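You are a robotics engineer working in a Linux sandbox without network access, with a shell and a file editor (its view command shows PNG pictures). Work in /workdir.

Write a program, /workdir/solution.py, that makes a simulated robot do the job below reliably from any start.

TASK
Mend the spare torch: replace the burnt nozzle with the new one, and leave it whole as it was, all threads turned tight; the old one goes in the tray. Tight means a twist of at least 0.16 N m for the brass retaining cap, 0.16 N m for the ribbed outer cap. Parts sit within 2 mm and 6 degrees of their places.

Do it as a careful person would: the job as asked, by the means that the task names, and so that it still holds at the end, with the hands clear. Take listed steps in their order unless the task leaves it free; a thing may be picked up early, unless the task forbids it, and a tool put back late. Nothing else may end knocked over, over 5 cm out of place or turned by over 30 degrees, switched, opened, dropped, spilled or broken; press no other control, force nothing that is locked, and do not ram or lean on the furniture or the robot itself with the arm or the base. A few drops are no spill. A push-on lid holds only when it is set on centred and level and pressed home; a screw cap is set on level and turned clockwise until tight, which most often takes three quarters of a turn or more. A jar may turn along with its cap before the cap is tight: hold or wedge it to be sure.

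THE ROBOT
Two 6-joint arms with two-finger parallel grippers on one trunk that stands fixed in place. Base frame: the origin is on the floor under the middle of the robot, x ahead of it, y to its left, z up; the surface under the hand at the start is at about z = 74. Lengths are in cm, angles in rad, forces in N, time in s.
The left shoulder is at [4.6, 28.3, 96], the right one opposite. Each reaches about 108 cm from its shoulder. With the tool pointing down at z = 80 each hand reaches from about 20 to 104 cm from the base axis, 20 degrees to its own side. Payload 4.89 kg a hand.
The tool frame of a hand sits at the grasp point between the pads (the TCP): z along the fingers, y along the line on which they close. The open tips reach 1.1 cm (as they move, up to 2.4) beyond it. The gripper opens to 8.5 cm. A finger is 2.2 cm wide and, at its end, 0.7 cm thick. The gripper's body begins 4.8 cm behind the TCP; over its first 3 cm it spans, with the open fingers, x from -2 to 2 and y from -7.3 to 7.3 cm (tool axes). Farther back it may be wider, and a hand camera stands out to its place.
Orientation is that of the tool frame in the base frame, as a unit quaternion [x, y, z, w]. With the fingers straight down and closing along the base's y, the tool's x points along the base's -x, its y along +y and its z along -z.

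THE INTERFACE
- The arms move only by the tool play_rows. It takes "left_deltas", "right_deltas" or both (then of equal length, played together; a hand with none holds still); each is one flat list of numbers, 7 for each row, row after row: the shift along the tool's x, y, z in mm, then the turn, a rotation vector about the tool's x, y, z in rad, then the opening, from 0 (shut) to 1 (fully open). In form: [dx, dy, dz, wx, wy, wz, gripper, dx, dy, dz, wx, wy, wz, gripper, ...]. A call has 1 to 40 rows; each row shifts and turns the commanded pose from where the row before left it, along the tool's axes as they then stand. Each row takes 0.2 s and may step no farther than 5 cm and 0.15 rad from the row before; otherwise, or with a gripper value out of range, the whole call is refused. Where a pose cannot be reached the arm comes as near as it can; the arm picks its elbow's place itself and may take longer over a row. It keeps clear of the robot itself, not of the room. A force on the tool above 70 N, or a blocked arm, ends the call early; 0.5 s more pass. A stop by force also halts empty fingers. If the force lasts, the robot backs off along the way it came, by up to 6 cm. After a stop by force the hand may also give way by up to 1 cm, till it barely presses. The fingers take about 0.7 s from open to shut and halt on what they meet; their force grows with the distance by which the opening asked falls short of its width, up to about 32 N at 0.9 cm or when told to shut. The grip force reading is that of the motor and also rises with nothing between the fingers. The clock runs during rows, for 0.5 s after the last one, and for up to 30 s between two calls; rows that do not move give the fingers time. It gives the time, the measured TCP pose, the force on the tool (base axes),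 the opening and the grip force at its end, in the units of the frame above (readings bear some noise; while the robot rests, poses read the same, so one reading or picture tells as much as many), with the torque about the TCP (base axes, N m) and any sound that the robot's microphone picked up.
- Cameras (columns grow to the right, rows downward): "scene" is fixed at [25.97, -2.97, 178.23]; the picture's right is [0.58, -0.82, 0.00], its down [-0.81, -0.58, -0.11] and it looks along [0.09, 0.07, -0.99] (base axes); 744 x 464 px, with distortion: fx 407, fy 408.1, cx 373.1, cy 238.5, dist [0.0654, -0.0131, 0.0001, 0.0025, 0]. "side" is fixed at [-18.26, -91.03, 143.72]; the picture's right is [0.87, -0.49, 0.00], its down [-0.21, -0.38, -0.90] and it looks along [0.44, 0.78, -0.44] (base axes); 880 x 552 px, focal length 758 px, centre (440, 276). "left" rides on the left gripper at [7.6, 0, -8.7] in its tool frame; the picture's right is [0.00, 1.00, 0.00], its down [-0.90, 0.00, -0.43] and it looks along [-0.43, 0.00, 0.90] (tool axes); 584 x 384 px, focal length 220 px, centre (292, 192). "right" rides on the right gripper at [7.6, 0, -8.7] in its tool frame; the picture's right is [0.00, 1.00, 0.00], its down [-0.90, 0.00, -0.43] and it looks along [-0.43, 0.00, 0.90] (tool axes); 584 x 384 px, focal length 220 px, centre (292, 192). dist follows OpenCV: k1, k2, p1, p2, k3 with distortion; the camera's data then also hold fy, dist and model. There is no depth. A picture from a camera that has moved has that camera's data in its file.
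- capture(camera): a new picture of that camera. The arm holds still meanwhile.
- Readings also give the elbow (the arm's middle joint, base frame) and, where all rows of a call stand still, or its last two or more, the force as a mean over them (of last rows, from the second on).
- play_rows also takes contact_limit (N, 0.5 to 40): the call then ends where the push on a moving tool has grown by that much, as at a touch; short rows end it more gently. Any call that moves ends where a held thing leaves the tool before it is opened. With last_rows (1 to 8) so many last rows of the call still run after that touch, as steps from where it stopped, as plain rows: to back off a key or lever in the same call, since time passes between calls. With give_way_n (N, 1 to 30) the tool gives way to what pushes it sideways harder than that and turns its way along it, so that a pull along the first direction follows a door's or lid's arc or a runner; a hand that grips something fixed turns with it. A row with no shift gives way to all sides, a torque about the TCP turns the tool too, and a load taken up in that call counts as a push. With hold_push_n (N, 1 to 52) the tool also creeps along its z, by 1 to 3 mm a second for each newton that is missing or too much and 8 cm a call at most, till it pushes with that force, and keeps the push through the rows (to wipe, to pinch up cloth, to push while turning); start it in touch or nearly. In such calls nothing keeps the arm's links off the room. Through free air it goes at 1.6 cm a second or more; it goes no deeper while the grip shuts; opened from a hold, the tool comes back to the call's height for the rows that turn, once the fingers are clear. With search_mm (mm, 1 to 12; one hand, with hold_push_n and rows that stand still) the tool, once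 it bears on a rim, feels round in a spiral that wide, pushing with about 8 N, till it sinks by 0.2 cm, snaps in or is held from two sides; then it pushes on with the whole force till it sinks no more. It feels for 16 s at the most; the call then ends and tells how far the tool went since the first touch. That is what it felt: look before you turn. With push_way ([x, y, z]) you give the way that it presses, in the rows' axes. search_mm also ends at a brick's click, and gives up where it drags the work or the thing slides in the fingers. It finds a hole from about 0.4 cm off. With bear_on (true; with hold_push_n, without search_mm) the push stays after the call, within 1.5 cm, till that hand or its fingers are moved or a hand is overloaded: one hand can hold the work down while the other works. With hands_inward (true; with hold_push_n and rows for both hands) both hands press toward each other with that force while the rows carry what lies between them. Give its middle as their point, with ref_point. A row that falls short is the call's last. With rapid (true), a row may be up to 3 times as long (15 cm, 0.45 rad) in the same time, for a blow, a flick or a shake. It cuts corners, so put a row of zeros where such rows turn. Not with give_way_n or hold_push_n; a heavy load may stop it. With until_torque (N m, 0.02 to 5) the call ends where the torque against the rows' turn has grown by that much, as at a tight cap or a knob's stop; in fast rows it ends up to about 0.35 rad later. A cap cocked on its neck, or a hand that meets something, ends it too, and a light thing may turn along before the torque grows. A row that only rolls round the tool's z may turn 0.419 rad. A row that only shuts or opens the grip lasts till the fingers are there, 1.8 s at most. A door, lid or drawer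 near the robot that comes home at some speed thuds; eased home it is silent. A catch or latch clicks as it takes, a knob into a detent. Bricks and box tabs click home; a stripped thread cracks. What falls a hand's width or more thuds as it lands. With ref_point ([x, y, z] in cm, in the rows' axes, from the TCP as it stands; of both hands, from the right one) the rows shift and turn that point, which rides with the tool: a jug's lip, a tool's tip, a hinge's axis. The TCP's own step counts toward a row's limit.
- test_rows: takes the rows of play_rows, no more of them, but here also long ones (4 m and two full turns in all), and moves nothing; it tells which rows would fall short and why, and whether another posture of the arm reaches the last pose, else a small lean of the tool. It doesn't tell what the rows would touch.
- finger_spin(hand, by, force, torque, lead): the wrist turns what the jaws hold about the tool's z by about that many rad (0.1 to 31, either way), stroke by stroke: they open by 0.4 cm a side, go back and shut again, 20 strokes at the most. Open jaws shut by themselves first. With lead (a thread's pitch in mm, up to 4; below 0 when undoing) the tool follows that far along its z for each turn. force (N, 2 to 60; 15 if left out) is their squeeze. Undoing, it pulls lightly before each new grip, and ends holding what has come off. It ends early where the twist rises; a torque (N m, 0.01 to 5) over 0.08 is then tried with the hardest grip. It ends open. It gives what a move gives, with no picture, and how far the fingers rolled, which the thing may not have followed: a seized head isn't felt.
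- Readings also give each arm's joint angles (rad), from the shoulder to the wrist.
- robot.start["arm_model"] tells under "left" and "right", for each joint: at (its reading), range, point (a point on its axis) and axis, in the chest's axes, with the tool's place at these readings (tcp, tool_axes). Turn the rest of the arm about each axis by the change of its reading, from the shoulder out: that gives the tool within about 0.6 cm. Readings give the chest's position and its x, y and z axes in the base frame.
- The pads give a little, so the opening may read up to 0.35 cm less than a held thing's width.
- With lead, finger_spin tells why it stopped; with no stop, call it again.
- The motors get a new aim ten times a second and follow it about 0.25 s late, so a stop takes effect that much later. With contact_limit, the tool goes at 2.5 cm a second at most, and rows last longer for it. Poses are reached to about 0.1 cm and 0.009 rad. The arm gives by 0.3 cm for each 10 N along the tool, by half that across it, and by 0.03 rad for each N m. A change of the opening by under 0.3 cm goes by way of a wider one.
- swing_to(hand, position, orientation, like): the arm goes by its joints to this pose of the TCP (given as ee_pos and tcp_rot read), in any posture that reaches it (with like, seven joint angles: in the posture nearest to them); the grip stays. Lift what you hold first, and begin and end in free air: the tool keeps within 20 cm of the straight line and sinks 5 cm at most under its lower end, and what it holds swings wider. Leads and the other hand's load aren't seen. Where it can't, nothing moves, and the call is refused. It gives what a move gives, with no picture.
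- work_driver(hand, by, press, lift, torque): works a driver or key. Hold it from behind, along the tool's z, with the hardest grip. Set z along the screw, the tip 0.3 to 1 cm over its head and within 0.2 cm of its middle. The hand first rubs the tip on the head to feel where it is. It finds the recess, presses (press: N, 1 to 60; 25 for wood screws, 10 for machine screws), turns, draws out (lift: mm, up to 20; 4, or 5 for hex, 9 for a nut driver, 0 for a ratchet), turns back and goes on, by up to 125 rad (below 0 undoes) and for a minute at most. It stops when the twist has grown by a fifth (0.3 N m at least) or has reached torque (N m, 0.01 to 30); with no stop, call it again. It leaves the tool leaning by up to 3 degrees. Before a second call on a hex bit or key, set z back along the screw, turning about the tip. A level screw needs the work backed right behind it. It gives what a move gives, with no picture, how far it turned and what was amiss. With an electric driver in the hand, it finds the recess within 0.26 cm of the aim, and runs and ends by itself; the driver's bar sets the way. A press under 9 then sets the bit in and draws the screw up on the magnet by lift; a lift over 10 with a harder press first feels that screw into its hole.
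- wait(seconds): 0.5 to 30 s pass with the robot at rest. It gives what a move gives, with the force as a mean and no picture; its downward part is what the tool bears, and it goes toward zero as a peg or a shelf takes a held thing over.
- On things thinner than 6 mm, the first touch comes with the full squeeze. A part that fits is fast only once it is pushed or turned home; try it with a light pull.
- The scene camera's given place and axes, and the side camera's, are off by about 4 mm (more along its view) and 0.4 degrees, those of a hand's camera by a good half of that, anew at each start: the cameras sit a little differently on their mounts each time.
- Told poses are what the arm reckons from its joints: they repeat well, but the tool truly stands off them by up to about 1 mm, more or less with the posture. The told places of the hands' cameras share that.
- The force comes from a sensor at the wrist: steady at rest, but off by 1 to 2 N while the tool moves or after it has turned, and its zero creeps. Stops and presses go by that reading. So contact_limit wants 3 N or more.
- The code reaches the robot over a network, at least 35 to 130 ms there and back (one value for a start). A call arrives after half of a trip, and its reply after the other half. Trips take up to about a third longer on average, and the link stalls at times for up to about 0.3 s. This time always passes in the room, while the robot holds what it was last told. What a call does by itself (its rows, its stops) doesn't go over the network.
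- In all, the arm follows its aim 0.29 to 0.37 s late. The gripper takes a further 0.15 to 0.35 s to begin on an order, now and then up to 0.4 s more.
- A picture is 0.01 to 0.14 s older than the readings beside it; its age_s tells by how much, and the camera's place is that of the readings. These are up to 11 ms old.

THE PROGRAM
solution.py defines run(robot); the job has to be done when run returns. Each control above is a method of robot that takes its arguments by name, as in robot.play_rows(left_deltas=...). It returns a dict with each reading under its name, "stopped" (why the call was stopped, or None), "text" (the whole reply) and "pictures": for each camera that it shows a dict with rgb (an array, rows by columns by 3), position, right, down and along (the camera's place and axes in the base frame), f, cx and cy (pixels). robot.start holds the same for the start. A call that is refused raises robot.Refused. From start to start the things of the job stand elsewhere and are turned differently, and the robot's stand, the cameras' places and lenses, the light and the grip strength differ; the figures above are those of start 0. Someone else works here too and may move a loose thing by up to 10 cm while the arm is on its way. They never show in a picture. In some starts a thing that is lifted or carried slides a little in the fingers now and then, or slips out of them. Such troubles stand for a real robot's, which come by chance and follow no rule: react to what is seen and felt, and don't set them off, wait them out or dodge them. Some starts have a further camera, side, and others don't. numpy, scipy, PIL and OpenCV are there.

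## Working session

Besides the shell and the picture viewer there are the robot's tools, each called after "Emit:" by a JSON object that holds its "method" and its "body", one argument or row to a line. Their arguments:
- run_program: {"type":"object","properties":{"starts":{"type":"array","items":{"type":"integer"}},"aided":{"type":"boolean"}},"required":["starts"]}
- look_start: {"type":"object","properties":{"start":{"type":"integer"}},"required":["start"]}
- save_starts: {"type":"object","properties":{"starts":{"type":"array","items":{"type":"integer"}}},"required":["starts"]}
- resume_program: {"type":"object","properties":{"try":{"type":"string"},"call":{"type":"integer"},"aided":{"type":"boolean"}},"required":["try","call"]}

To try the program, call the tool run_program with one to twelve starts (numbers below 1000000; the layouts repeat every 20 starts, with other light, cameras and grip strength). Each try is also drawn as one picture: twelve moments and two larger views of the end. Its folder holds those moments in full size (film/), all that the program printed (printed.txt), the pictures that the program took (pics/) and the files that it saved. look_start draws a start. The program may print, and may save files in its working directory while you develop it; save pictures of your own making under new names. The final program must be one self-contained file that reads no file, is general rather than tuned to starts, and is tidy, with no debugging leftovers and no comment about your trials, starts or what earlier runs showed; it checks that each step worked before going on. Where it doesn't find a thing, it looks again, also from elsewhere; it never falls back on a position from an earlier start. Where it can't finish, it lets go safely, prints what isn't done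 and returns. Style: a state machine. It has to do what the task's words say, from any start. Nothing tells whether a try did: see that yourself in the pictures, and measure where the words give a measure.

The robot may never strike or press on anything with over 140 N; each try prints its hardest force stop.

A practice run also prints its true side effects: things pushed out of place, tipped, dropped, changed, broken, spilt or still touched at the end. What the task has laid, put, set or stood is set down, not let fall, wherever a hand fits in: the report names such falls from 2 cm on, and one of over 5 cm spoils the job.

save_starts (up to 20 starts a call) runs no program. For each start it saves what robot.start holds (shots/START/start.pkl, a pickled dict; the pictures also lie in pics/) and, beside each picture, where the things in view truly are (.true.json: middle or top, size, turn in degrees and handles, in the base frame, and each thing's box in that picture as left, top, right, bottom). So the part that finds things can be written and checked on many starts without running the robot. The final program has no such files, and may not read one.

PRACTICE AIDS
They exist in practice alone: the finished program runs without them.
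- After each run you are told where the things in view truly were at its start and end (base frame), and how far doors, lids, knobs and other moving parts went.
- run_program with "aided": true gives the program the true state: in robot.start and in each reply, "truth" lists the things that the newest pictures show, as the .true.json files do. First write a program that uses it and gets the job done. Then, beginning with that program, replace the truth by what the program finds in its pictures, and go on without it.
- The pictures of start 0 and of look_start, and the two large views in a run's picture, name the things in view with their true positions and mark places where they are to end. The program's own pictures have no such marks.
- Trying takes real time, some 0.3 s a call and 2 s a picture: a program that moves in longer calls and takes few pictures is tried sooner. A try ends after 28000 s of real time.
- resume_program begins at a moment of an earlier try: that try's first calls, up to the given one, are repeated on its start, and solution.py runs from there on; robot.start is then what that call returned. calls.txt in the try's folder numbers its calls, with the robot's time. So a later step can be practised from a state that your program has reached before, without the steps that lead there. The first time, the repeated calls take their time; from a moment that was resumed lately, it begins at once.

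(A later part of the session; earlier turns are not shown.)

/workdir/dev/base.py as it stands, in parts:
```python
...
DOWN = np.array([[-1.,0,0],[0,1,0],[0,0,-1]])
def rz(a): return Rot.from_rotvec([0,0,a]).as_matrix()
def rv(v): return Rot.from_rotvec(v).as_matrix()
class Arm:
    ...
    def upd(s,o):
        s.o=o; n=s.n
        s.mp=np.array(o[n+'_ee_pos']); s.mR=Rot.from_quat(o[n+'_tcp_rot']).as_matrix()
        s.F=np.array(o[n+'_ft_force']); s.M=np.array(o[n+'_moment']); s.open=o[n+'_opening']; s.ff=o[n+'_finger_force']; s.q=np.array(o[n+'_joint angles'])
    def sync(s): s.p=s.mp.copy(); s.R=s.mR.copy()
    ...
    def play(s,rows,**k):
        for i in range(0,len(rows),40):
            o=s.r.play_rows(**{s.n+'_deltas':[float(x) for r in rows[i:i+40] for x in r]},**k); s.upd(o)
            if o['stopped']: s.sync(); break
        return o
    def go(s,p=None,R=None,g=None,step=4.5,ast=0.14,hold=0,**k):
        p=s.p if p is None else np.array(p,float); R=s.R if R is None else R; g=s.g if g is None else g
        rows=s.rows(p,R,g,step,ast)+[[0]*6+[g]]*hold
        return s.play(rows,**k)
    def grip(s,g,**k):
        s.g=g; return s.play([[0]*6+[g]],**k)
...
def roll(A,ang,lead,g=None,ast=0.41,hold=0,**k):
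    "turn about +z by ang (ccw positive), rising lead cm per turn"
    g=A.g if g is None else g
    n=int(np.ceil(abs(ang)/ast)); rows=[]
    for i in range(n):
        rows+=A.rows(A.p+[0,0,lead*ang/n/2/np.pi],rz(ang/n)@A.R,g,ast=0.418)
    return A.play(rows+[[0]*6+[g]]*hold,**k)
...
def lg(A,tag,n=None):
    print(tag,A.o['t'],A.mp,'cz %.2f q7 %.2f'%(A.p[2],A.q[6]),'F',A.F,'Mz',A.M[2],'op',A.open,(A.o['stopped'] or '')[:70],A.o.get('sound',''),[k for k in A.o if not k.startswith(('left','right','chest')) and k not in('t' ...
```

View /workdir/pics/m1.png

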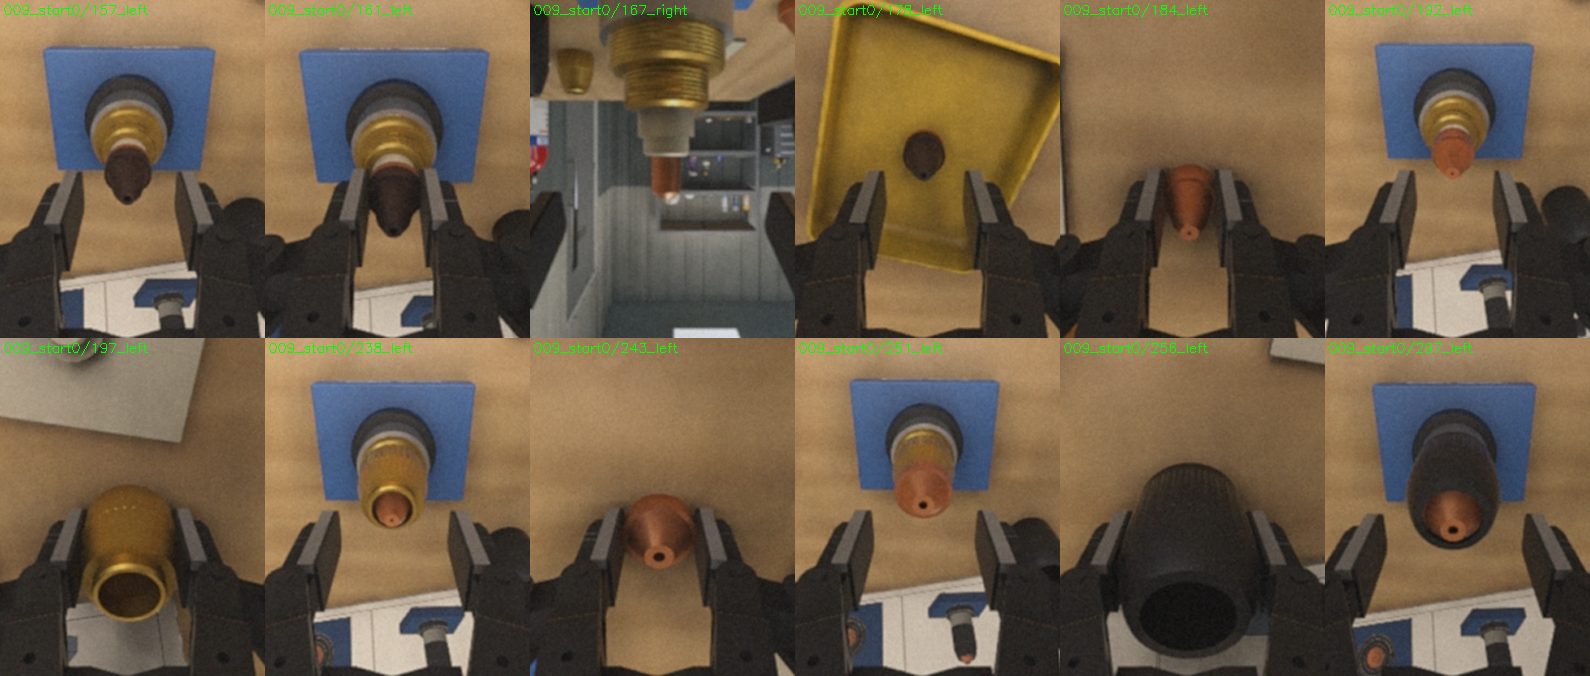

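```bash
cd /workdir; cat > dev/a1.py <<'EOF'
def run(robot):
    L=Arm(robot,'left'); Rr=Arm(robot,'right')
    TR={}; DB=[]
    def ut(o):
        for t in o.get('truth',[]): TR[t['name']]=t
    ut(robot.start)
    def cap(tag,cam='left'):
        o=robot.capture(camera=cam); ut(o); L.upd(o)
        DB.append(dict(tag=tag,pic=o['pictures'][cam],p=L.mp,R=L.mR,open=L.open,q=L.q,truth=dict(TR)))
    def pos(n): ut(L.o); return np.array(TR[n]['centre'])
    class Lost(Exception): pass
    def held(tag,n):
        ut(L.o); print(tag,n[:6],L.o['t'],L.mp,'inhand',L.mR.T@(pos(n)-L.mp),'tilt',TR[n]['tilt'],'op',L.open,(L.o['stopped'] or '')[:90],flush=True)
        if L.open<1.0 or (L.o['stopped'] and 'force on the tool changed' not in L.o['stopped']):
            print(L.o['text'][:400]); raise Lost(n)
    def look(n,z=92):
        c=pos(n)
        for dx,dy in((6,-7),(6,7),(-2,0)):
            L.go([c[0]+dx,c[1]+dy,z],DOWN,g=1,hold=1); cap('look '+n)
    def put(xy,z,g,n,up=0.6):
        L.go([*xy,L.p[2]],hold=1); cap('carried '+n); held('over',n)
        L.go([*xy,z+up],hold=1); held('above',n)
        e=np.array(xy)-L.mp[:2]
        L.go([*(xy+e),z-0.6],step=0.2,contact_limit=4); held('down(exp %.2f)'%z,n)
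        if L.mp[2]>z+0.22 and up>1:
            L.play([[0]*7]*5,hold_push_n=8,search_mm=3); L.sync(); print('SEARCH',L.o['t'],L.mp,L.F,{k:v for k,v in L.o.items() if not k.startswith(('left_','right_','chest','truth','text'))})
        if g is None: return
        L.grip(g); L.go([*xy,z+4],hold=1); cap('released '+n); print('   ->',TR[n]['centre'],TR[n]['tilt'])
        L.go([*xy,93])
    def pick(n,dz,g,zc):
        look(n)
        for k in range(3):
            c=pos(n); z=TR[n]['foot_top_z'][0]+dz
            L.go([*c[:2],92],DOWN,g=g); L.go([*c[:2],z+5],hold=1); cap('near '+n)
            if np.linalg.norm(pos(n)-c)<0.2: break
            print('MOVED',n,c,pos(n),TR[n]['tilt']); L.go([*c[:2],92])
        if TR[n]['tilt']>5: raise Lost(n)
        L.go([*c[:2],z],hold=1,step=2.5); cap('at '+n); L.grip(0); cap('gripped '+n); held('grip',n); L.go([*c[:2],zc]); held('lift',n)
    def unscrew(n,z,g,zc):
        L.go([*T,max(z+5,L.p[2])],g=g); roll(L,-2.6-L.q[6],0); L.go([*T,z],step=2.5)
        for k in range(4):
            a=5.5 if k<3 else 2.6+L.q[0]
            if k: L.grip(g); roll(L,-2.6-L.q[6],0)
            L.grip(0); roll(L,a,0.15)
        cap('gripped '+n); held('free',n)
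        L.go(L.p+[0,0,1],contact_limit=8); held('up',n)
        L.go([*T,zc],DOWN,step=2.5); held('lift',n)
    def screw(n,z,g,up):
        put(T,z+0.45,None,n,up)
        tot=0
        for k in range(5):
            if k: L.grip(g); roll(L,2.7-L.q[6],0); L.grip(0)
            q=L.q[6]; roll(L,-2.7-q,0.15,until_torque=0.12); tot+=q-L.q[6]
            print('stroke',round(tot,2),L.mp,L.F,L.M[2],bool(L.o['stopped']))
            if L.o['stopped'] and tot>17: break
        for j in range(2):
            roll(L,-0.06,0.15); lg(L,'fine',n)
        L.grip(g); lg(L,'open',n)
        L.go([*T,90]);roll(L,L.q[0]-L.q[6],0,hold=1); cap('screwed '+n); L.go([*T,93],DOWN)
    try:
        Rr.go([35,-62,118],DOWN)
        L.go([40,5,108],DOWN,hold=1); cap('survey')
        T=pos('torch shield')[:2]
        L.go([T[0],T[1]+24,100],DOWN,hold=1); cap('survey')
        L.go([T[0],T[1]-18,100],DOWN,hold=1); cap('survey')
        for dx,dy,z,yaw,tx,ty in[(0,0,98,0,0,0),(0,5,91,0,-.3,0),(0,-5,91,0,.3,0),(4,0,91,0,0,.3),(0,0,87,0,0,0),(0,0,87,1.5,0,0),(0,0,87,-1.5,0,0),(0,0,87,-3,0,0),(0,0,97,-3,0,0)]:
            if yaw==-1.5: roll(L,-3,0)
            L.go([T[0]+dx,T[1]+dy,z],rv([tx,ty,0])@rz(yaw)@DOWN,hold=1,ast=0.4 if z==87 and yaw else 0.14); cap('calib')
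        obst=[(pos('new nozzle')[:2],7),(np.array(TR['tip tray']['top'][:2]),13),(pos('nozzle peg board')[:2],12),(T,13)]
        spots=[]
        lf=TR['torch leaflet']; ln=np.array([np.cos(np.radians(lf['yaw']+90)),np.sin(np.radians(lf['yaw']+90))])
        for k in range(3):
            C=[T+[dx,dy] for dx in range(-12,14) for dy in range(-20,40)]
            C=[c for c in C if all(np.linalg.norm(c-o)>r for o,r in obst) and (c-lf['centre'][:2])@ln<-16 and (c[0]<T[0] or abs(c[1]-T[1])>10)]
            c=min(C,key=lambda c:np.linalg.norm(c-T)+0.5*abs(c[0]-T[0])); spots.append(c); obst.append((c,8))
        print('spots',spots)
        O,S,B,X,N='ribbed outer cap','torch shield','brass retaining cap','burnt nozzle','new nozzle'
        unscrew(O,84.2,0.72,92.5); put(spots[0],77.6,0.72,O)
        L.go([*T,93],DOWN,g=0.55,hold=1); cap('torch '+S); L.go([*T,88.2],step=2.5,hold=1); cap('at '+S); L.grip(0); cap('gripped '+S); held('grip',S); L.go([*T,92],step=2); held('lift',S)
        put(spots[1],76.5,0.55,S)
        L.go([*T,93],DOWN,g=0.6,hold=1); cap('torch '+B)
        unscrew(B,84.5,0.58,92); put(spots[2],76.7,0.6,B)
        L.go([*T,93],DOWN,g=0.42,hold=1); cap('torch '+X); L.go([*T,86.8],step=2.5,hold=1); cap('at '+X); L.grip(0); cap('gripped '+X); held('grip',X); L.go([*T,91],step=2); held('lift',X)
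        L.go([*TR['tip tray']['top'][:2],91]); cap('tray')
        put(np.array(TR['tip tray']['top'][:2]),77,0.42,X)
        L.go([*T,92],DOWN,g=1,hold=1); cap('torch bare')
        pick(N,2.6,0.45,91); put(T,86.8,0.42,N,3)
        pick(B,2.7,0.62,92); screw(B,84.5,0.58,5.5)
        pick(S,2.5,0.55,92); put(T,88.2,0.55,S,2.2)
        pick(O,3.6,0.75,93); screw(O,84.2,0.72,7.3)
    except Lost as e:
        n=e.args[0]; robot.wait(seconds=2); cap('lost '+n); L.go([*L.p[:2],96],g=1); L.go([*T,106],DOWN,hold=1); cap('survey'); cap('scene','scene')
        print('LOST',TR[n])
        if pos(n)[2]>73: look(n)
    finally:
        pickle.dump(DB,open('db.pkl','wb'))
        print('\n'*40)
EOF
cat dev/base.py dev/a1.py > solution.py
```

```text
(no output)
```

Emit:
{"method": "run_program", "body": {
  "starts": [2,5,9,14],
  "aided": true
}}

```text
start 2: the program crashed; ended at 5 s after 3 calls; force stops 0; side effects: none; picture: runs/010_start2/film.png
truly, at the start (base frame, cm): new nozzle middle [44.7, 8.3, 75.6], turned -55.0 degrees; torch shield middle [38.0, -5.0, 86.9], turned -90.0 degrees; ribbed outer cap middle [38.0, -5.0, 83.9], turned -90.0 degrees; tip tray top [40.5, -25.3, 74.4], turned -82.0 degrees; torch leaflet middle [65.4, 1.4, 87.3], turned -77.0 degrees; tray middle [40.5, -25.3, 75.4], turned -82.0 degrees; black rest button middle [52.4, -53.8, 76.3], turned -90.0 degrees; blue heel post middle [57.8, -53.8, 76.7], turned -90.0 degrees; brass locating pin middle [52.4, -59.2, 77.0], turned -90.0 degrees; red guide post middle [68.6, -53.8, 78.3], turned -90.0 degrees; black rest button middle [57.8, -59.2, 76.3], turned -90.0 degrees; nozzle peg board middle [37.0, 12.9, 75.0], turned -91.0 degrees; blue heel post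 middle [63.2, -59.2, 76.7], turned -90.0 degrees; post rack middle [60.5, -59.2, 74.9], turned -90.0 degrees; black rest button middle [52.4, -64.6, 76.3], turned -90.0 degrees; brass locating pin middle [57.8, -64.6, 77.0], turned -90.0 degrees
truly, at the end (base frame, cm): new nozzle middle [44.7, 8.3, 75.6], turned -55.0 degrees; torch shield middle [38.0, -5.0, 86.9], turned -90.0 degrees; ribbed outer cap middle [38.0, -5.0, 83.9], turned -90.0 degrees; tip tray top [40.5, -25.3, 74.4], turned -82.0 degrees; spare torch head middle [38.0, -5.0, 79.6], turned -90.0 degrees; nozzle peg board middle [37.0, 12.9, 75.0], turned -91.0 degrees; torch leaflet middle [65.4, 1.4, 87.3], turned -77.0 degrees; brass locating pin middle [52.4, -59.2, 77.0], turned -90.0 degrees; black rest button middle [52.4, -64.6, 76.3], turned -90.0 degrees; tray middle [40.5, -25.3, 75.4], turned -82.0 degrees









































Traceback (most recent call last):
  File "solution.py", line 128, in run
    L.go([40,5,108],DOWN,hold=1); cap('survey')
                                  ~~~^^^^^^^^^^
  File "solution.py", line 74, in cap
    o=robot.capture(camera=cam); ut(o); L.upd(o)
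                                        ~~~~~^^^
  File "solution.py", line 12, in upd
    s.mp=np.array(o[n+'_ee_pos']); s.mR=Rot.from_quat(o[n+'_tcp_rot']).as_matrix()
                  ~^^^^^^^^^^^^^
KeyError: 'left_ee_pos'

start 5: the program crashed; ended at 6 s after 3 calls; force stops 0; side effects: none; picture: runs/010_start5/film.png
truly, at the start (base frame, cm): new nozzle middle [33.5, 12.6, 75.6], turned -145.0 degrees; torch shield middle [43.0, 0.0, 86.9], turned -90.0 degrees; ribbed outer cap middle [43.0, 0.0, 83.9], turned -90.0 degrees; tip tray top [36.2, -21.0, 74.4], turned -108.0 degrees; red guide post middle [73.6, -48.8, 78.3], turned -90.0 degrees; blue heel post middle [62.8, -48.8, 76.7], turned -90.0 degrees; torch leaflet middle [62.8, 1.1, 87.3], turned -93.0 degrees; black rest button middle [57.4, -48.8, 76.3], turned -90.0 degrees; blue heel post middle [68.2, -54.2, 76.7], turned -90.0 degrees; black rest button middle [62.8, -54.2, 76.3], turned -90.0 degrees; brass locating pin middle [57.4, -54.2, 77.0], turned -90.0 degrees; post rack middle [65.5, -54.2, 74.9], turned -90.0 degrees; red guide post middle [73.6, -59.6, 78.3], turned -90.0 degrees; nozzle peg board middle [42.0, 21.1, 75.0], turned -92.0 degrees; blue heel post middle [68.2, -59.6, 76.7], turned -90.0 degrees; brass locating pin middle [62.8, -59.6, 77.0], turned -90.0 degrees
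truly, at the end (base frame, cm): new nozzle middle [33.5, 12.6, 75.6], turned -145.0 degrees; torch shield middle [43.0, 0.0, 86.9], turned -90.0 degrees; ribbed outer cap middle [43.0, 0.0, 83.9], turned -90.0 degrees; tip tray top [36.2, -21.0, 74.4], turned -108.0 degrees; spare torch head middle [43.0, 0.0, 79.6], turned -90.0 degrees; torch leaflet middle [62.8, 1.1, 87.3], turned -93.0 degrees; nozzle peg board middle [42.0, 21.1, 75.0], turned -92.0 degrees; tray middle [36.2, -21.0, 75.4], turned -108.0 degrees









































Traceback (most recent call last):
  File "solution.py", line 128, in run
    L.go([40,5,108],DOWN,hold=1); cap('survey')
                                  ~~~^^^^^^^^^^
  File "solution.py", line 74, in cap
    o=robot.capture(camera=cam); ut(o); L.upd(o)
                                        ~~~~~^^^
  File "solution.py", line 12, in upd
    s.mp=np.array(o[n+'_ee_pos']); s.mR=Rot.from_quat(o[n+'_tcp_rot']).as_matrix()
                  ~^^^^^^^^^^^^^
KeyError: 'left_ee_pos'

start 9: the program crashed; ended at 4 s after 3 calls; force stops 0; side effects: none; picture: runs/010_start9/film.png
truly, at the start (base frame, cm): new nozzle middle [31.5, 15.2, 75.6], turned -33.0 degrees; torch shield middle [43.0, -5.0, 86.9], turned -90.0 degrees; ribbed outer cap middle [43.0, -5.0, 83.9], turned -90.0 degrees; tip tray top [45.2, -28.9, 74.4], turned -89.0 degrees; torch leaflet middle [64.4, 2.9, 87.3], turned -92.0 degrees; nozzle peg board middle [42.6, 13.1, 75.0], turned -117.0 degrees; tray middle [45.2, -28.9, 75.4], turned -89.0 degrees; black rest button middle [57.4, -53.8, 76.3], turned -90.0 degrees; blue heel post middle [62.8, -53.8, 76.7], turned -90.0 degrees; spare torch head middle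 [43.0, -5.0, 79.6], turned -90.0 degrees
truly, at the end (base frame, cm): new nozzle middle [31.5, 15.2, 75.6], turned -33.0 degrees; torch shield middle [43.0, -5.0, 86.9], turned -90.0 degrees; ribbed outer cap middle [43.0, -5.0, 83.9], turned -90.0 degrees; tip tray top [45.2, -28.9, 74.4], turned -89.0 degrees; spare torch head middle [43.0, -5.0, 79.6], turned -90.0 degrees; nozzle peg board middle [42.6, 13.1, 75.0], turned -117.0 degrees; torch leaflet middle [64.4, 2.9, 87.3], turned -92.0 degrees









































Traceback (most recent call last):
  File "solution.py", line 128, in run
    L.go([40,5,108],DOWN,hold=1); cap('survey')
                                  ~~~^^^^^^^^^^
  File "solution.py", line 74, in cap
    o=robot.capture(camera=cam); ut(o); L.upd(o)
                                        ~~~~~^^^
  File "solution.py", line 12, in upd
    s.mp=np.array(o[n+'_ee_pos']); s.mR=Rot.from_quat(o[n+'_tcp_rot']).as_matrix()
                  ~^^^^^^^^^^^^^
KeyError: 'left_ee_pos'

start 14: the program crashed; ended at 5 s after 3 calls; force stops 0; side effects: none; picture: runs/010_start14/film.png
truly, at the start (base frame, cm): new nozzle middle [41.7, 24.3, 76.1], turned -158.0 degrees; torch shield middle [38.0, 0.0, 86.9], turned -90.0 degrees; ribbed outer cap middle [38.0, 0.0, 83.9], turned -90.0 degrees; tip tray top [31.6, -26.2, 74.4], turned -111.0 degrees; torch leaflet middle [61.9, -1.9, 87.3], turned -74.0 degrees; spare torch head middle [38.0, 0.0, 79.6], turned -90.0 degrees; tray middle [31.6, -26.2, 75.4], turned -111.0 degrees; nozzle peg board middle [38.4, 27.2, 75.0], turned -92.0 degrees; black rest button middle [52.4, -48.8, 76.3], turned -90.0 degrees; blue heel post middle [57.8, -48.8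, 76.7], turned -90.0 degrees; red guide post middle [68.6, -48.8, 78.3], turned -90.0 degrees
truly, at the end (base frame, cm): new nozzle middle [41.7, 24.3, 76.1], turned -158.0 degrees; torch shield middle [38.0, 0.0, 86.9], turned -90.0 degrees; ribbed outer cap middle [38.0, 0.0, 83.9], turned -90.0 degrees; tip tray top [31.6, -26.2, 74.4], turned -111.0 degrees; spare torch head middle [38.0, 0.0, 79.6], turned -90.0 degrees; torch leaflet middle [61.9, -1.9, 87.3], turned -74.0 degrees; nozzle peg board middle [38.4, 27.2, 75.0], turned -92.0 degrees; black rest button middle [52.4, -59.6, 76.3], turned -90.0 degrees









































Traceback (most recent call last):
  File "solution.py", line 128, in run
    L.go([40,5,108],DOWN,hold=1); cap('survey')
                                  ~~~^^^^^^^^^^
  File "solution.py", line 74, in cap
    o=robot.capture(camera=cam); ut(o); L.upd(o)
                                        ~~~~~^^^
  File "solution.py", line 12, in upd
    s.mp=np.array(o[n+'_ee_pos']); s.mR=Rot.from_quat(o[n+'_tcp_rot']).as_matrix()
                  ~^^^^^^^^^^^^^
KeyError: 'left_ee_pos'
```

```bash
cd /workdir; ls runs runs/*start14
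```

```text
runs:
003_start0
004_start0
005_start0
006_start0
007_start0
008_start0
009_start0
010_start14
010_start2
010_start5
010_start9

runs/010_start14:
calls.txt
db.pkl
film
film.png
pics
printed.txt
solution.py
```

```bash
cd /workdir; sed -i 's/o=robot.capture(camera=cam); ut(o); L.upd(o)/o=robot.capture(camera=cam); ut(o); L.o["truth"]=o["truth"]/; s/print(.\\n.\*40)/print(" "*3000)/' dev/a1.py; grep -n "3000" dev/a1.py; cat dev/base.py dev/a1.py > solution.py
```

```text
97:        print(" "*3000)
```

Emit:
{"method": "run_program", "body": {
  "starts": [2,5,9,14],
  "aided": true
}}

```text
start 2: the program ran to its end; ended at 90 s after 60 calls; force stops 0; side effects: none; picture: runs/011_start2/film.png
truly, at the start (base frame, cm): new nozzle middle [44.7, 8.3, 75.6], turned -55.0 degrees; torch shield middle [38.0, -5.0, 86.9], turned -90.0 degrees; ribbed outer cap middle [38.0, -5.0, 83.9], turned -90.0 degrees; tip tray top [40.5, -25.3, 74.4], turned -82.0 degrees; torch leaflet middle [65.4, 1.4, 87.3], turned -77.0 degrees; tray middle [40.5, -25.3, 75.4], turned -82.0 degrees; black rest button middle [52.4, -53.8, 76.3], turned -90.0 degrees; blue heel post middle [57.8, -53.8, 76.7], turned -90.0 degrees; brass locating pin middle [52.4, -59.2, 77.0], turned -90.0 degrees; red guide post middle [68.6, -53.8, 78.3], turned -90.0 degrees; black rest button middle [57.8, -59.2, 76.3], turned -90.0 degrees; nozzle peg board middle [37.0, 12.9, 75.0], turned -91.0 degrees; blue heel post middle [63.2, -59.2, 76.7], turned -90.0 degrees; post rack middle [60.5, -59.2, 74.9], turned -90.0 degrees; black rest button middle [52.4, -64.6, 76.3], turned -90.0 degrees; brass locating pin middle [57.8, -64.6, 77.0], turned -90.0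 degrees
truly, at the end (base frame, cm): new nozzle middle [44.7, 8.3, 75.6], turned -55.0 degrees; torch shield middle [38.0, -4.9, 86.9], turned -90.0 degrees; ribbed outer cap middle [38.0, -5.0, 84.3], turned -36.0 degrees; tip tray top [40.5, -25.3, 74.4], turned -82.0 degrees; spare torch head middle [38.0, -5.0, 79.6], turned -90.0 degrees; nozzle peg board middle [37.0, 12.9, 75.0], turned -91.0 degrees; tray middle [40.5, -25.3, 75.4], turned -82.0 degrees; torch leaflet middle [65.4, 1.4, 87.3], turned -77.0 degrees; brass locating pin middle [52.4, -59.2, 77.0], turned -90.0 degrees; black rest button middle [52.4, -64.6, 76.3], turned -90.0 degrees

start 5: the program ran to its end; ended at 295 s after 203 calls; force stops 0; side effects: none; picture: runs/011_start5/film.png
truly, at the start (base frame, cm): new nozzle middle [33.5, 12.6, 75.6], turned -145.0 degrees; torch shield middle [43.0, 0.0, 86.9], turned -90.0 degrees; ribbed outer cap middle [43.0, 0.0, 83.9], turned -90.0 degrees; tip tray top [36.2, -21.0, 74.4], turned -108.0 degrees; red guide post middle [73.6, -48.8, 78.3], turned -90.0 degrees; blue heel post middle [62.8, -48.8, 76.7], turned -90.0 degrees; torch leaflet middle [62.8, 1.1, 87.3], turned -93.0 degrees; black rest button middle [57.4, -48.8, 76.3], turned -90.0 degrees; blue heel post middle [68.2, -54.2, 76.7], turned -90.0 degrees; black rest button middle [62.8, -54.2, 76.3], turned -90.0 degrees; brass locating pin middle [57.4, -54.2, 77.0], turned -90.0 degrees; post rack middle [65.5, -54.2, 74.9], turned -90.0 degrees; red guide post middle [73.6, -59.6, 78.3], turned -90.0 degrees; nozzle peg board middle [42.0, 21.1, 75.0], turned -92.0 degrees; blue heel post middle [68.2, -59.6, 76.7], turned -90.0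 degrees; brass locating pin middle [62.8, -59.6, 77.0], turned -90.0 degrees
truly, at the end (base frame, cm): new nozzle middle [43.0, 0.1, 85.8], turned -145.0 degrees; torch shield middle [32.6, 4.1, 75.1], turned -90.0 degrees; brass retaining cap middle [43.0, 0.0, 84.1], turned -24.0 degrees; ribbed outer cap middle [32.0, -7.0, 77.2], turned -42.0 degrees; burnt nozzle middle [36.2, -21.0, 76.0], turned -90.0 degrees; tip tray top [36.2, -21.0, 74.4], turned -108.0 degrees; spare torch head middle [43.0, 0.0, 79.6], turned -90.0 degrees; nozzle peg board middle [42.0, 21.1, 75.0], turned -92.0 degrees; tray middle [36.2, -21.0, 75.4], turned -108.0 degrees; torch leaflet middle [62.8, 1.1, 87.3], turned -93.0 degrees

start 9: the program ran to its end; ended at 209 s after 166 calls; force stops 0; side effects: none; picture: runs/011_start9/film.png
truly, at the start (base frame, cm): new nozzle middle [31.5, 15.2, 75.6], turned -33.0 degrees; torch shield middle [43.0, -5.0, 86.9], turned -90.0 degrees; ribbed outer cap middle [43.0, -5.0, 83.9], turned -90.0 degrees; tip tray top [45.2, -28.9, 74.4], turned -89.0 degrees; torch leaflet middle [64.4, 2.9, 87.3], turned -92.0 degrees; nozzle peg board middle [42.6, 13.1, 75.0], turned -117.0 degrees; tray middle [45.2, -28.9, 75.4], turned -89.0 degrees; black rest button middle [57.4, -53.8, 76.3], turned -90.0 degrees; blue heel post middle [62.8, -53.8, 76.7], turned -90.0 degrees; spare torch head middle [43.0, -5.0, 79.6], turned -90.0 degrees
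truly, at the end (base frame, cm): swirl ring middle [43.0, -5.0, 84.1], turned -90.0 degrees; new nozzle middle [43.0, -5.0, 85.8], turned -34.0 degrees; torch shield middle [33.1, 4.0, 75.1], turned -90.0 degrees; brass retaining cap middle [30.8, -11.6, 76.2], turned -40.0 degrees; ribbed outer cap middle [37.1, -17.0, 77.2], turned -36.0 degrees; burnt nozzle middle [45.2, -28.9, 76.0], turned -100.0 degrees; tip tray top [45.2, -28.9, 74.4], turned -89.0 degrees; spare torch head middle [43.0, -5.0, 79.6], turned -90.0 degrees; tray middle [45.2, -28.9, 75.4], turned -89.0 degrees; nozzle peg board middle [42.6, 13.1, 75.0], turned -117.0 degrees; torch leaflet middle [64.4, 2.9, 87.3], turned -92.0 degrees

start 14: the program ran to its end; ended at 295 s after 212 calls; force stops 1, the hardest at 70 N; side effects: spare head was pushed out of place; picture: runs/011_start14/film.png
truly, at the start (base frame, cm): new nozzle middle [41.7, 24.3, 76.1], turned -158.0 degrees; torch shield middle [38.0, 0.0, 86.9], turned -90.0 degrees; ribbed outer cap middle [38.0, 0.0, 83.9], turned -90.0 degrees; tip tray top [31.6, -26.2, 74.4], turned -111.0 degrees; torch leaflet middle [61.9, -1.9, 87.3], turned -74.0 degrees; spare torch head middle [38.0, 0.0, 79.6], turned -90.0 degrees; tray middle [31.6, -26.2, 75.4], turned -111.0 degrees; nozzle peg board middle [38.4, 27.2, 75.0], turned -92.0 degrees; black rest button middle [52.4, -48.8, 76.3], turned -90.0 degrees; blue heel post middle [57.8, -48.8, 76.7], turned -90.0 degrees; red guide post middle [68.6, -48.8, 78.3], turned -90.0 degrees
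truly, at the end (base frame, cm): torch electrode middle [42.1, 7.1, 84.9], turned 126.0 degrees; swirl ring middle [42.1, 7.1, 84.1], turned 98.0 degrees; new nozzle middle [30.3, 0.1, 75.0], turned -30.0 degrees; torch shield middle [36.5, 12.9, 75.1], turned -76.0 degrees; brass retaining cap middle [38.0, 0.4, 76.2], turned 122.0 degrees; ribbed outer cap middle [37.0, -13.1, 77.2], turned -39.0 degrees; burnt nozzle middle [31.7, -25.5, 76.0], turned -90.0 degrees; tip tray top [31.6, -26.2, 74.4], turned -111.0 degrees; spare torch head middle [42.1, 7.2, 79.6], turned -58.0 degrees; nozzle peg board middle [38.8, 26.1, 75.0], turned -89.0 degrees; torch leaflet middle [61.9, -1.9, 87.3], turned -74.0 degrees; tray middle [31.6, -26.2, 75.4], turned -111.0 degrees; black rest button middle [52.4, -59.6, 76.3], turned -90.0 degrees
```

```bash
cd /workdir; for d in runs/011*; do echo $d; grep -e down -e SEARCH -e MOVED -e LOST -e spots $d/printed.txt | sed 's/stopped in row.*//' | cut -c1-260; done
```

```text
runs/011_start14
spots [array([ 37., -13.]), array([37., 13.]), array([ 45., -11.])]
down(exp 77.60) ribbed 75.2 [ 36.95 -13.07  77.68] inhand [-0.051 -0.031  0.48 ] tilt 0 op 5.12 
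down(exp 76.50) torch  89.7 [37.09 12.99 76.4 ] inhand [-0.103 -0.083  1.201] tilt 0 op 3.28 
down(exp 76.70) brass  144.3 [ 45.02 -11.01  76.64] inhand [ 0.019 -0.09   0.34 ] tilt 0 op 3.96 
down(exp 77.00) burnt  160.9 [ 31.7  -25.48  77.09] inhand [ 0.    -0.024  1.09 ] tilt 0 op 2.4 
MOVED new nozzle [41.7 24.3 76.1] [42.1 23.9 76.1] 0
down(exp 86.80) new no 191.4 [38.03  0.1  86.33] inhand [ 0.048 -0.086  2.23 ] tilt 0 op 1.76 
down(exp 84.95) brass  218.2 [38.1  -0.12 84.38] inhand [ 0.204 -0.074  0.679] tilt 0 op 3.96 
LOST {'name': 'torch shield', 'centre': [36.5, 12.9, 75.1], 'size': [3.3, 3.3, 2.3], 'yaw': -76.0, 'tilt': 0, 'foot_top_z': [74.0, 76.3]}
runs/011_start2
spots [array([ 31., -16.]), array([28.,  4.]), array([ 50., -16.])]
LOST {'name': 'ribbed outer cap', 'centre': [38.0, -5.0, 84.3], 'size': [5.2, 5.2, 6.4], 'yaw': -36.0, 'tilt': 0, 'foot_top_z': [81.1, 87.6]}
runs/011_start5
spots [array([32., -7.]), array([31.,  6.]), array([44., 33.])]
down(exp 77.60) ribbed 78.8 [32.   -6.99 77.58] inhand [-0.    -0.009  0.38 ] tilt 0 op 5.08 
down(exp 76.50) torch  94.9 [30.98  6.01 76.49] inhand [-0.017 -0.015  1.29 ] tilt 0 op 3.29 
down(exp 76.70) brass  152.5 [44.   33.03 76.72] inhand [-0.001 -0.028  0.42 ] tilt 0 op 3.88 
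down(exp 77.00) burnt  170.5 [ 36.27 -21.06  76.88] inhand [0.068 0.055 0.88 ] tilt 0 op 2.42 
down(exp 86.80) new no 197.9 [42.91  0.07 86.66] inhand [-0.093  0.033  0.86 ] tilt 0 op 2.42 
down(exp 84.95) brass  226.7 [42.99  0.   85.04] inhand [-0.009  0.     0.44 ] tilt 0 op 3.88 
LOST {'name': 'torch shield', 'centre': [32.6, 4.1, 75.1], 'size': [3.3, 3.3, 2.3], 'yaw': -90.0, 'tilt': 0, 'foot_top_z': [74.0, 76.3]}
runs/011_start9
spots [array([ 37., -17.]), array([33.,  4.]), array([ 31., -11.])]
down(exp 77.60) ribbed 72.7 [ 37.08 -17.02  77.64] inhand [-0.02  0.02  0.44] tilt 0 op 5.17 
down(exp 76.50) torch  88.1 [33.04  4.04 76.47] inhand [-0.058 -0.04   1.27 ] tilt 0 op 3.28 
down(exp 76.70) brass  139.4 [ 30.99 -11.02  76.66] inhand [0.091 0.021 0.36 ] tilt 0 op 3.96 
down(exp 77.00) burnt  154.9 [ 45.26 -28.93  77.  ] inhand [0.06  0.024 1.   ] tilt 0 op 2.37 
down(exp 86.80) new no 180.4 [43.1  -5.01 86.67] inhand [0.1   0.015 0.87 ] tilt 0 op 2.39 
LOST {'name': 'brass retaining cap', 'centre': [30.8, -11.6, 76.2], 'size': [4.0, 4.0, 4.5], 'yaw': -40.0, 'tilt': 0, 'foot_top_z': [74.0, 78.5]}
```

```bash
cd /workdir; for s in 2 5 9; do d=runs/011_start$s; echo $d; grep -v -e '^left_' -e '^right_' -e '^ *$' $d/printed.txt | tail -n 11 | cut -c1-220; done;  echo 14; grep -v -e '^left_' -e '^right_' -e '^ *$' runs/011_start14/printed.txt | sed 's/stopped in row.*changed.*//'| cut -c1-200
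```

```text
runs/011_start2
spots [array([ 31., -16.]), array([28.,  4.]), array([ 50., -16.])]
free ribbed 73.5 [37.98 -4.99 84.69] inhand [-0.02 -0.01  0.39] tilt 0 op 5.21 
up ribbed 74.9 [38.03 -5.03 85.7 ] inhand [ 0.029 -0.07   0.4  ] tilt 0 op 5.21 
lift ribbed 76.3 [38.02 -5.04 92.57] inhand [0.02 0.34 8.07] tilt 5 op 4.77 
over ribbed 77.4 [36.62 -7.36 92.53] inhand [-1.375  2.363  8.23 ] tilt 0 op 0.0 stopped in row 3 (left hand): the held thing left the tool; the commanded pose is now the 
t: 77.4
right
LOST {'name': 'ribbed outer cap', 'centre': [38.0, -5.0, 84.3], 'size': [5.2, 5.2, 6.4], 'yaw': -36.0, 'tilt': 0, 'foot_top_z': [81.1, 87.6]}
runs/011_start5
down(exp 84.95) brass  226.7 [42.99  0.   85.04] inhand [-0.009  0.     0.44 ] tilt 0 op 3.88 stopped in row 29 (left hand): the force on the tool changed by as much as was asked; the 
stroke 3.3 [42.99  0.02 84.97] [-0.7  3.9 -0.4] 0.02 False
stroke 8.7 [43.01  0.01 84.85] [-1.   7.2  1.3] -0.03 False
stroke 14.09 [43.04 -0.01 84.72] [ 3.1  7.  -1.4] -0.03 False
stroke 18.92 [43.12  0.08 84.58] [ 5.1  9.7 -0.5] -0.06 True
fine 263.1 [43.11  0.1  84.59] cz 84.58 q7 -2.01 F [ 5.9 10.9 -1.3] Mz 0.01 op 3.95   [] | brass retaining cap [43.0, 0.0, 84.1] y-21.0 t0 [81.9, 86.4]
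fine 264.1 [43.11  0.09 84.59] cz 84.58 q7 -2.07 F [ 6.6  7.4 -1.2] Mz 0.06 op 3.95   [] | brass retaining cap [43.0, 0.0, 84.1] y-24.0 t0 [81.9, 86.4]
open 265.4 [43.02  0.09 84.6 ] cz 84.58 q7 -2.08 F [ 3.3  7.7 -1.4] Mz -0.05 op 5.0   [] | brass retaining cap [43.0, 0.0, 84.1] y-24.0 t0 [81.9, 86.4]
grip torch  282.2 [30.09  3.71 77.32] inhand [-2.519 -0.036  2.145] tilt 0 op 0.0 
t: 282.2
LOST {'name': 'torch shield', 'centre': [32.6, 4.1, 75.1], 'size': [3.3, 3.3, 2.3], 'yaw': -90.0, 'tilt': 0, 'foot_top_z': [74.0, 76.3]}
runs/011_start9
   -> [45.2, -28.9, 76.0] 0
grip new no 171.4 [31.67 15.22 76.44] inhand [ 0.17  -0.016  0.84 ] tilt 0 op 2.39 
lift new no 172.9 [31.72 15.24 90.95] inhand [ 0.12  -0.035  0.95 ] tilt 0 op 2.39 
over new no 175.0 [43.1  -5.02 90.9 ] inhand [0.2   0.025 0.9  ] tilt 0 op 2.39 
above new no 176.1 [43.09 -5.01 89.74] inhand [0.188 0.015 0.94 ] tilt 0 op 2.39 
down(exp 86.80) new no 180.4 [43.1  -5.01 86.67] inhand [0.1   0.015 0.87 ] tilt 0 op 2.39 stopped in row 19 (left hand): the force on the tool changed by as much as was asked; the 
   -> [43.0, -5.0, 85.8] 0
grip brass  195.7 [ 30.88 -10.9   76.76] inhand [-0.021 -0.001  0.56 ] tilt 0 op 3.96 
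lift brass  197.6 [ 30.91 -11.    92.04] inhand [-0.018 -0.663 15.838] tilt 0 op 0.0 stopped in row 4 (left hand): the held thing left the tool; the commanded pose is now the 
t: 197.6
LOST {'name': 'brass retaining cap', 'centre': [30.8, -11.6, 76.2], 'size': [4.0, 4.0, 4.5], 'yaw': -40.0, 'tilt': 0, 'foot_top_z': [74.0, 78.5]}
14
spots [array([ 37., -13.]), array([37., 13.]), array([ 45., -11.])]
free ribbed 67.5 [37.98 -0.03 84.76] inhand [-0.021 -0.071  0.46 ] tilt 0 op 5.12 
up ribbed 68.7 [37.96 -0.01 85.78] inhand [-0.041 -0.091  0.38 ] tilt 0 op 5.12 
lift ribbed 70.0 [37.94  0.01 92.61] inhand [-0.062 -0.011  0.41 ] tilt 0 op 5.12 
over ribbed 71.5 [ 37.   -13.01  92.57] inhand [-0.001 -0.091  0.37 ] tilt 0 op 5.12 
above ribbed 73.3 [ 37.05 -13.01  78.26] inhand [-0.051 -0.091  0.36 ] tilt 0 op 5.12 
down(exp 77.60) ribbed 75.2 [ 36.95 -13.07  77.68] inhand [-0.051 -0.031  0.48 ] tilt 0 op 5.12 
   -> [37.0, -13.1, 77.2] 0
grip torch  83.4 [37.94  0.06 88.16] inhand [-0.052 -0.052  1.261] tilt 0 op 3.28 
lift torch  84.6 [37.93  0.07 91.93] inhand [-0.063 -0.063  1.231] tilt 0 op 3.28 
over torch  86.1 [36.93 13.05 91.91] inhand [-0.063 -0.043  1.211] tilt 0 op 3.28 
above torch  87.9 [36.95 13.   76.98] inhand [-0.042  0.008  1.28 ] tilt 0 op 3.28 
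down(exp 76.50) torch  89.7 [37.09 12.99 76.4 ] inhand [-0.103 -0.083  1.201] tilt 0 op 3.28 
   -> [37.2, 12.9, 75.1] 0
free brass  136.8 [37.99  0.02 84.94] inhand [-0.011 -0.021  0.34 ] tilt 0 op 3.96 
up brass  137.9 [37.98  0.03 85.96] inhand [-0.021 -0.031  0.36 ] tilt 0 op 3.96 
lift brass  139.2 [37.97  0.03 92.  ] inhand [ 0.068 -0.031  0.4  ] tilt 0 op 3.96 
over brass  140.8 [ 44.99 -11.02  91.96] inhand [ 0.089 -0.081  0.36 ] tilt 0 op 3.96 
above brass  142.5 [ 44.96 -10.9   77.21] inhand [ 0.059 -0.001  0.41 ] tilt 0 op 3.96 
down(exp 76.70) brass  144.3 [ 45.02 -11.01  76.64] inhand [ 0.019 -0.09   0.34 ] tilt 0 op 3.96 
   -> [45.0, -11.0, 76.2] 0
grip burnt  152.8 [37.99  0.01 86.88] inhand [-0.01  -0.014  1.08 ] tilt 0 op 2.4 
lift burnt  154.2 [37.97  0.01 91.01] inhand [-0.032 -0.014  1.01 ] tilt 0 op 2.4 
over burnt  157.3 [ 31.93 -24.85  90.95] inhand [ 0.03  -0.054  1.05 ] tilt 0 op 2.4 
above burnt  158.8 [ 31.9  -24.77  77.54] inhand [ 0.    -0.034  1.04 ] tilt 0 op 2.4 
down(exp 77.00) burnt  160.9 [ 31.7  -25.48  77.09] inhand [ 0.    -0.024  1.09 ] tilt 0 op 2.4 
   -> [31.7, -25.5, 76.0] 0
MOVED new nozzle [41.7 24.3 76.1] [42.1 23.9 76.1] 0
grip new no 181.9 [42.14 23.86 78.29] inhand [ 0.066 -0.051  2.19 ] tilt 0 op 1.8 
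lift new no 183.5 [41.94 23.97 90.98] inhand [ 0.054 -0.056  2.28 ] tilt 0 op 1.76 
over new no 185.6 [38.01  0.1  91.11] inhand [ 0.029 -0.086  2.31 ] tilt 0 op 1.76 
above new no 186.9 [38.04  0.09 89.95] inhand [ 0.058 -0.076  2.25 ] tilt 0 op 1.76 
down(exp 86.80) new no 191.4 [38.03  0.1  86.33] inhand [ 0.048 -0.086  2.23 ] tilt 0 op 1.76 
   -> [30.3, 0.1, 75.0] 110
grip brass  207.0 [ 45.13 -10.88  76.94] inhand [ 0.134 -0.016  0.639] tilt 0 op 3.96 
lift brass  208.6 [ 45.08 -10.73  92.22] inhand [ 0.185 -0.065  0.719] tilt 0 op 3.96 
over brass  210.1 [38.05  0.22 92.1 ] inhand [ 0.154 -0.015  0.699] tilt 0 op 3.96 
above brass  211.2 [38.05  0.2  90.59] inhand [ 0.155 -0.094  0.69 ] tilt 0 op 3.96 
down(exp 84.95) brass  218.2 [38.1  -0.12 84.38] inhand [ 0.204 -0.074  0.679] tilt 0 op 3.96 
stroke 3.36 [38.08 -0.12 84.26] [ 2.1  3.2 -2. ] -0.01 False
stroke 8.77 [38.1  -0.14 84.18] [ 4.1  7.1 -0.8] -0.02 False
stroke 14.19 [38.12 -0.17 84.02] [ 4.1  6.9 -1.4] 0.0 False
stroke 19.61 [38.08 -0.17 83.87] [ 4.   7.  -1.4] 0.0 False
stroke 25.02 [38.09 -0.19 83.71] [ 4.1  6.5 -1. ] 0.0 False
fine 263.2 [38.09 -0.19 83.71] cz 83.75 q7 -2.77 F [ 4.2  6.5 -1.5] Mz 0.02 op 0.0   ['stops so far'] | brass retaining cap [38.0, 0.4, 76.2] y122.0 t0 [74.0, 78.5]
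fine 264.1 [38.09 -0.19 83.71] cz 83.75 q7 -2.82 F [ 4.2  6.4 -1.4] Mz 0.0 op 0.0   ['stops so far'] | brass retaining cap [38.0, 0.4, 76.2] y122.0 t0 [74.0, 78.5]
open 265.6 [38.08 -0.19 83.71] cz 83.75 q7 -2.82 F [ 4.1  6.6 -1.5] Mz 0.01 op 4.92   ['stops so far'] | brass retaining cap [38.0, 0.4, 76.2] y122.0 t0 [74.0, 78.5]
grip torch  282.8 [37.12 13.35 76.55] inhand [ 0.13  -0.052  1.249] tilt 6 op 4.2 
lift torch  284.0 [37.14 13.19 80.79] inhand [ 0.698 -0.253  5.685] tilt 0 op 0.0 stopped in row 3 (left hand): the held thing left the tool; the commanded pose is now the 
t: 284.0
LOST {'name': 'torch shield', 'centre': [36.5, 12.9, 75.1], 'size': [3.3, 3.3, 2.3], 'yaw': -76.0, 'tilt': 0, 'foot_top_z': [74.0, 76.3]}
```

```bash
cd /workdir; cat > dev/hist.py <<'EOF'
import pickle,sys,numpy as np
np.set_printoptions(precision=2,suppress=True)
DB=pickle.load(open(sys.argv[1]+'/db.pkl','rb')); last={}
a=int(sys.argv[2]) if len(sys.argv)>2 else 0
for i,d in enumerate(DB):
    ch=[]
    for n,t in d['truth'].items():
        c=np.array(t.get('centre',t.get('top')))
        if n in last and np.linalg.norm(c-last[n])>0.25: ch.append(f"{n} {c} t{t.get('tilt')}")
        last[n]=c
    if i>=a: print(i,d['tag'],d['p'],'zax',d['R'][:2,2],ch)
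EOF
python3 dev/hist.py runs/011_start14 26; echo; python3 dev/hist.py runs/011_start5 44
```

```text
26 gripped burnt nozzle [37.99  0.01 86.88] zax [-0.  0.] []
27 tray [ 31.88 -24.91  90.92] zax [0. 0.] ['burnt nozzle [ 31.9 -24.9  89.8] t0']
28 carried burnt nozzle [ 31.93 -24.85  90.95] zax [-0.  0.] []
29 released burnt nozzle [ 31.66 -26.11  80.88] zax [-0.  0.] ['blue heel post [ 63.2 -54.2  76.7] t0', 'burnt nozzle [ 31.7 -25.5  76. ] t0', 'brass locating pin [ 57.8 -59.6  77. ] t0']
30 torch bare [38.03  0.08 83.81] zax [0. 0.] ['spare torch head [39.4  1.2 79.6] t0', 'swirl ring [39.4  1.2 84.1] t0', 'torch electrode [39.4  1.2 84.9] t0']
31 look new nozzle [47.7  17.45 83.78] zax [-0. -0.] ['torch shield [37.  13.2 75.1] t0', 'spare torch head [42.1  7.2 79.6] t0', 'swirl ring [42.1  7.1 84.1] t0', 'torch electrode [42.1  7.1 84.9] t0']
32 look new nozzle [47.72 31.4  83.75] zax [-0. -0.] []
33 look new nozzle [39.73 24.42 83.73] zax [-0.  0.] []
34 near new nozzle [42.12 24.43 77.81] zax [-0.    0.02] ['new nozzle [42.1 23.9 76.1] t0', 'nozzle peg board [38.8 26.1 75. ] t0']
35 near new nozzle [42.03 23.98 82.12] zax [ 0.   -0.01] []
36 at new nozzle [42.06 24.16 78.13] zax [0.   0.02] []
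37 gripped new nozzle [42.14 23.86 78.29] zax [ 0.01 -0.  ] []
38 carried new nozzle [38.01  0.1  91.11] zax [ 0.01 -0.01] ['new nozzle [38.   0.  88.8] t0']
39 released new nozzle [38.05  0.18 90.94] zax [ 0.01 -0.01] ['new nozzle [30.3  0.1 75. ] t110']
40 look brass retaining cap [ 51.08 -17.78  92.29] zax [ 0.01 -0.01] ['brass locating pin [ 52.4 -54.2  77. ] t0']
41 look brass retaining cap [51.02 -3.82 92.26] zax [ 0.01 -0.01] []
42 look brass retaining cap [ 43.03 -10.75  92.24] zax [ 0.01 -0.01] ['blue heel post [ 57.8 -48.8  76.7] t0']
43 near brass retaining cap [ 45.11 -10.84  81.92] zax [ 0.01 -0.01] []
44 at brass retaining cap [ 45.13 -10.87  76.93] zax [ 0.01 -0.01] []
45 gripped brass retaining cap [ 45.13 -10.88  76.94] zax [ 0.01 -0.01] []
46 carried brass retaining cap [38.05  0.22 92.1 ] zax [ 0.01 -0.01] ['brass retaining cap [37.9  0.2 91.4] t0']
47 screwed brass retaining cap [38.14  0.08 89.98] zax [ 0.01 -0.  ] ['brass retaining cap [38.   0.4 76.2] t0']
48 look torch shield [43.11  6.32 91.91] zax [ 0.01 -0.  ] []
49 look torch shield [43.01 20.34 91.82] zax [ 0.01 -0.  ] []
50 look torch shield [35.06 13.3  91.85] zax [ 0.01 -0.  ] []
51 near torch shield [37.1  13.28 81.36] zax [ 0.01 -0.  ] []
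52 at torch shield [37.16 13.15 76.53] zax [ 0.01 -0.01] []
53 gripped torch shield [37.12 13.35 76.55] zax [0.01 0.  ] []
54 lost torch shield [37.14 13.19 80.79] zax [ 0.01 -0.01] ['torch shield [36.5 12.9 75.1] t0']
55 survey [ 38.01   0.01 105.94] zax [0. 0.] []
56 scene [ 38.01   0.01 105.94] zax [0. 0.] []
57 look torch shield [42.4   5.97 92.01] zax [ 0. -0.] []
58 look torch shield [42.44 19.98 91.96] zax [ 0. -0.] []
59 look torch shield [34.47 12.94 91.92] zax [ 0. -0.] []

44 gripped brass retaining cap [43.98 32.99 76.73] zax [ 0. -0.] []
45 carried brass retaining cap [42.98 -0.01 92.01] zax [ 0. -0.] ['brass retaining cap [43.   0.  91.5] t0']
46 screwed brass retaining cap [42.9  -0.04 90.06] zax [-0.  0.] ['brass retaining cap [43.   0.  84.1] t0']
47 look torch shield [37.17 -2.04 92.06] zax [0. 0.] []
48 look torch shield [34.78 11.73 92.  ] zax [0. 0.] []
49 look torch shield [28.08  3.45 92.06] zax [0. 0.] []
50 near torch shield [30.04  3.81 81.56] zax [0. 0.] []
51 at torch shield [30.09  3.81 76.61] zax [0.   0.01] ['torch shield [31.8  4.4 75.2] t0']
52 gripped torch shield [30.09  3.71 77.32] zax [ 0.01 -0.  ] ['torch shield [32.6  4.1 75.2] t0']
53 lost torch shield [30.09  3.71 77.32] zax [ 0.01 -0.  ] []
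54 survey [ 42.94  -0.01 106.  ] zax [-0. -0.] []
55 scene [ 42.94  -0.01 106.  ] zax [-0. -0.] []
56 look torch shield [39.04 -3.62 92.07] zax [-0. -0.] []
57 look torch shield [36.66 10.13 92.04] zax [-0. -0.] []
58 look torch shield [29.93  1.87 92.01] zax [ 0. -0.] []
```

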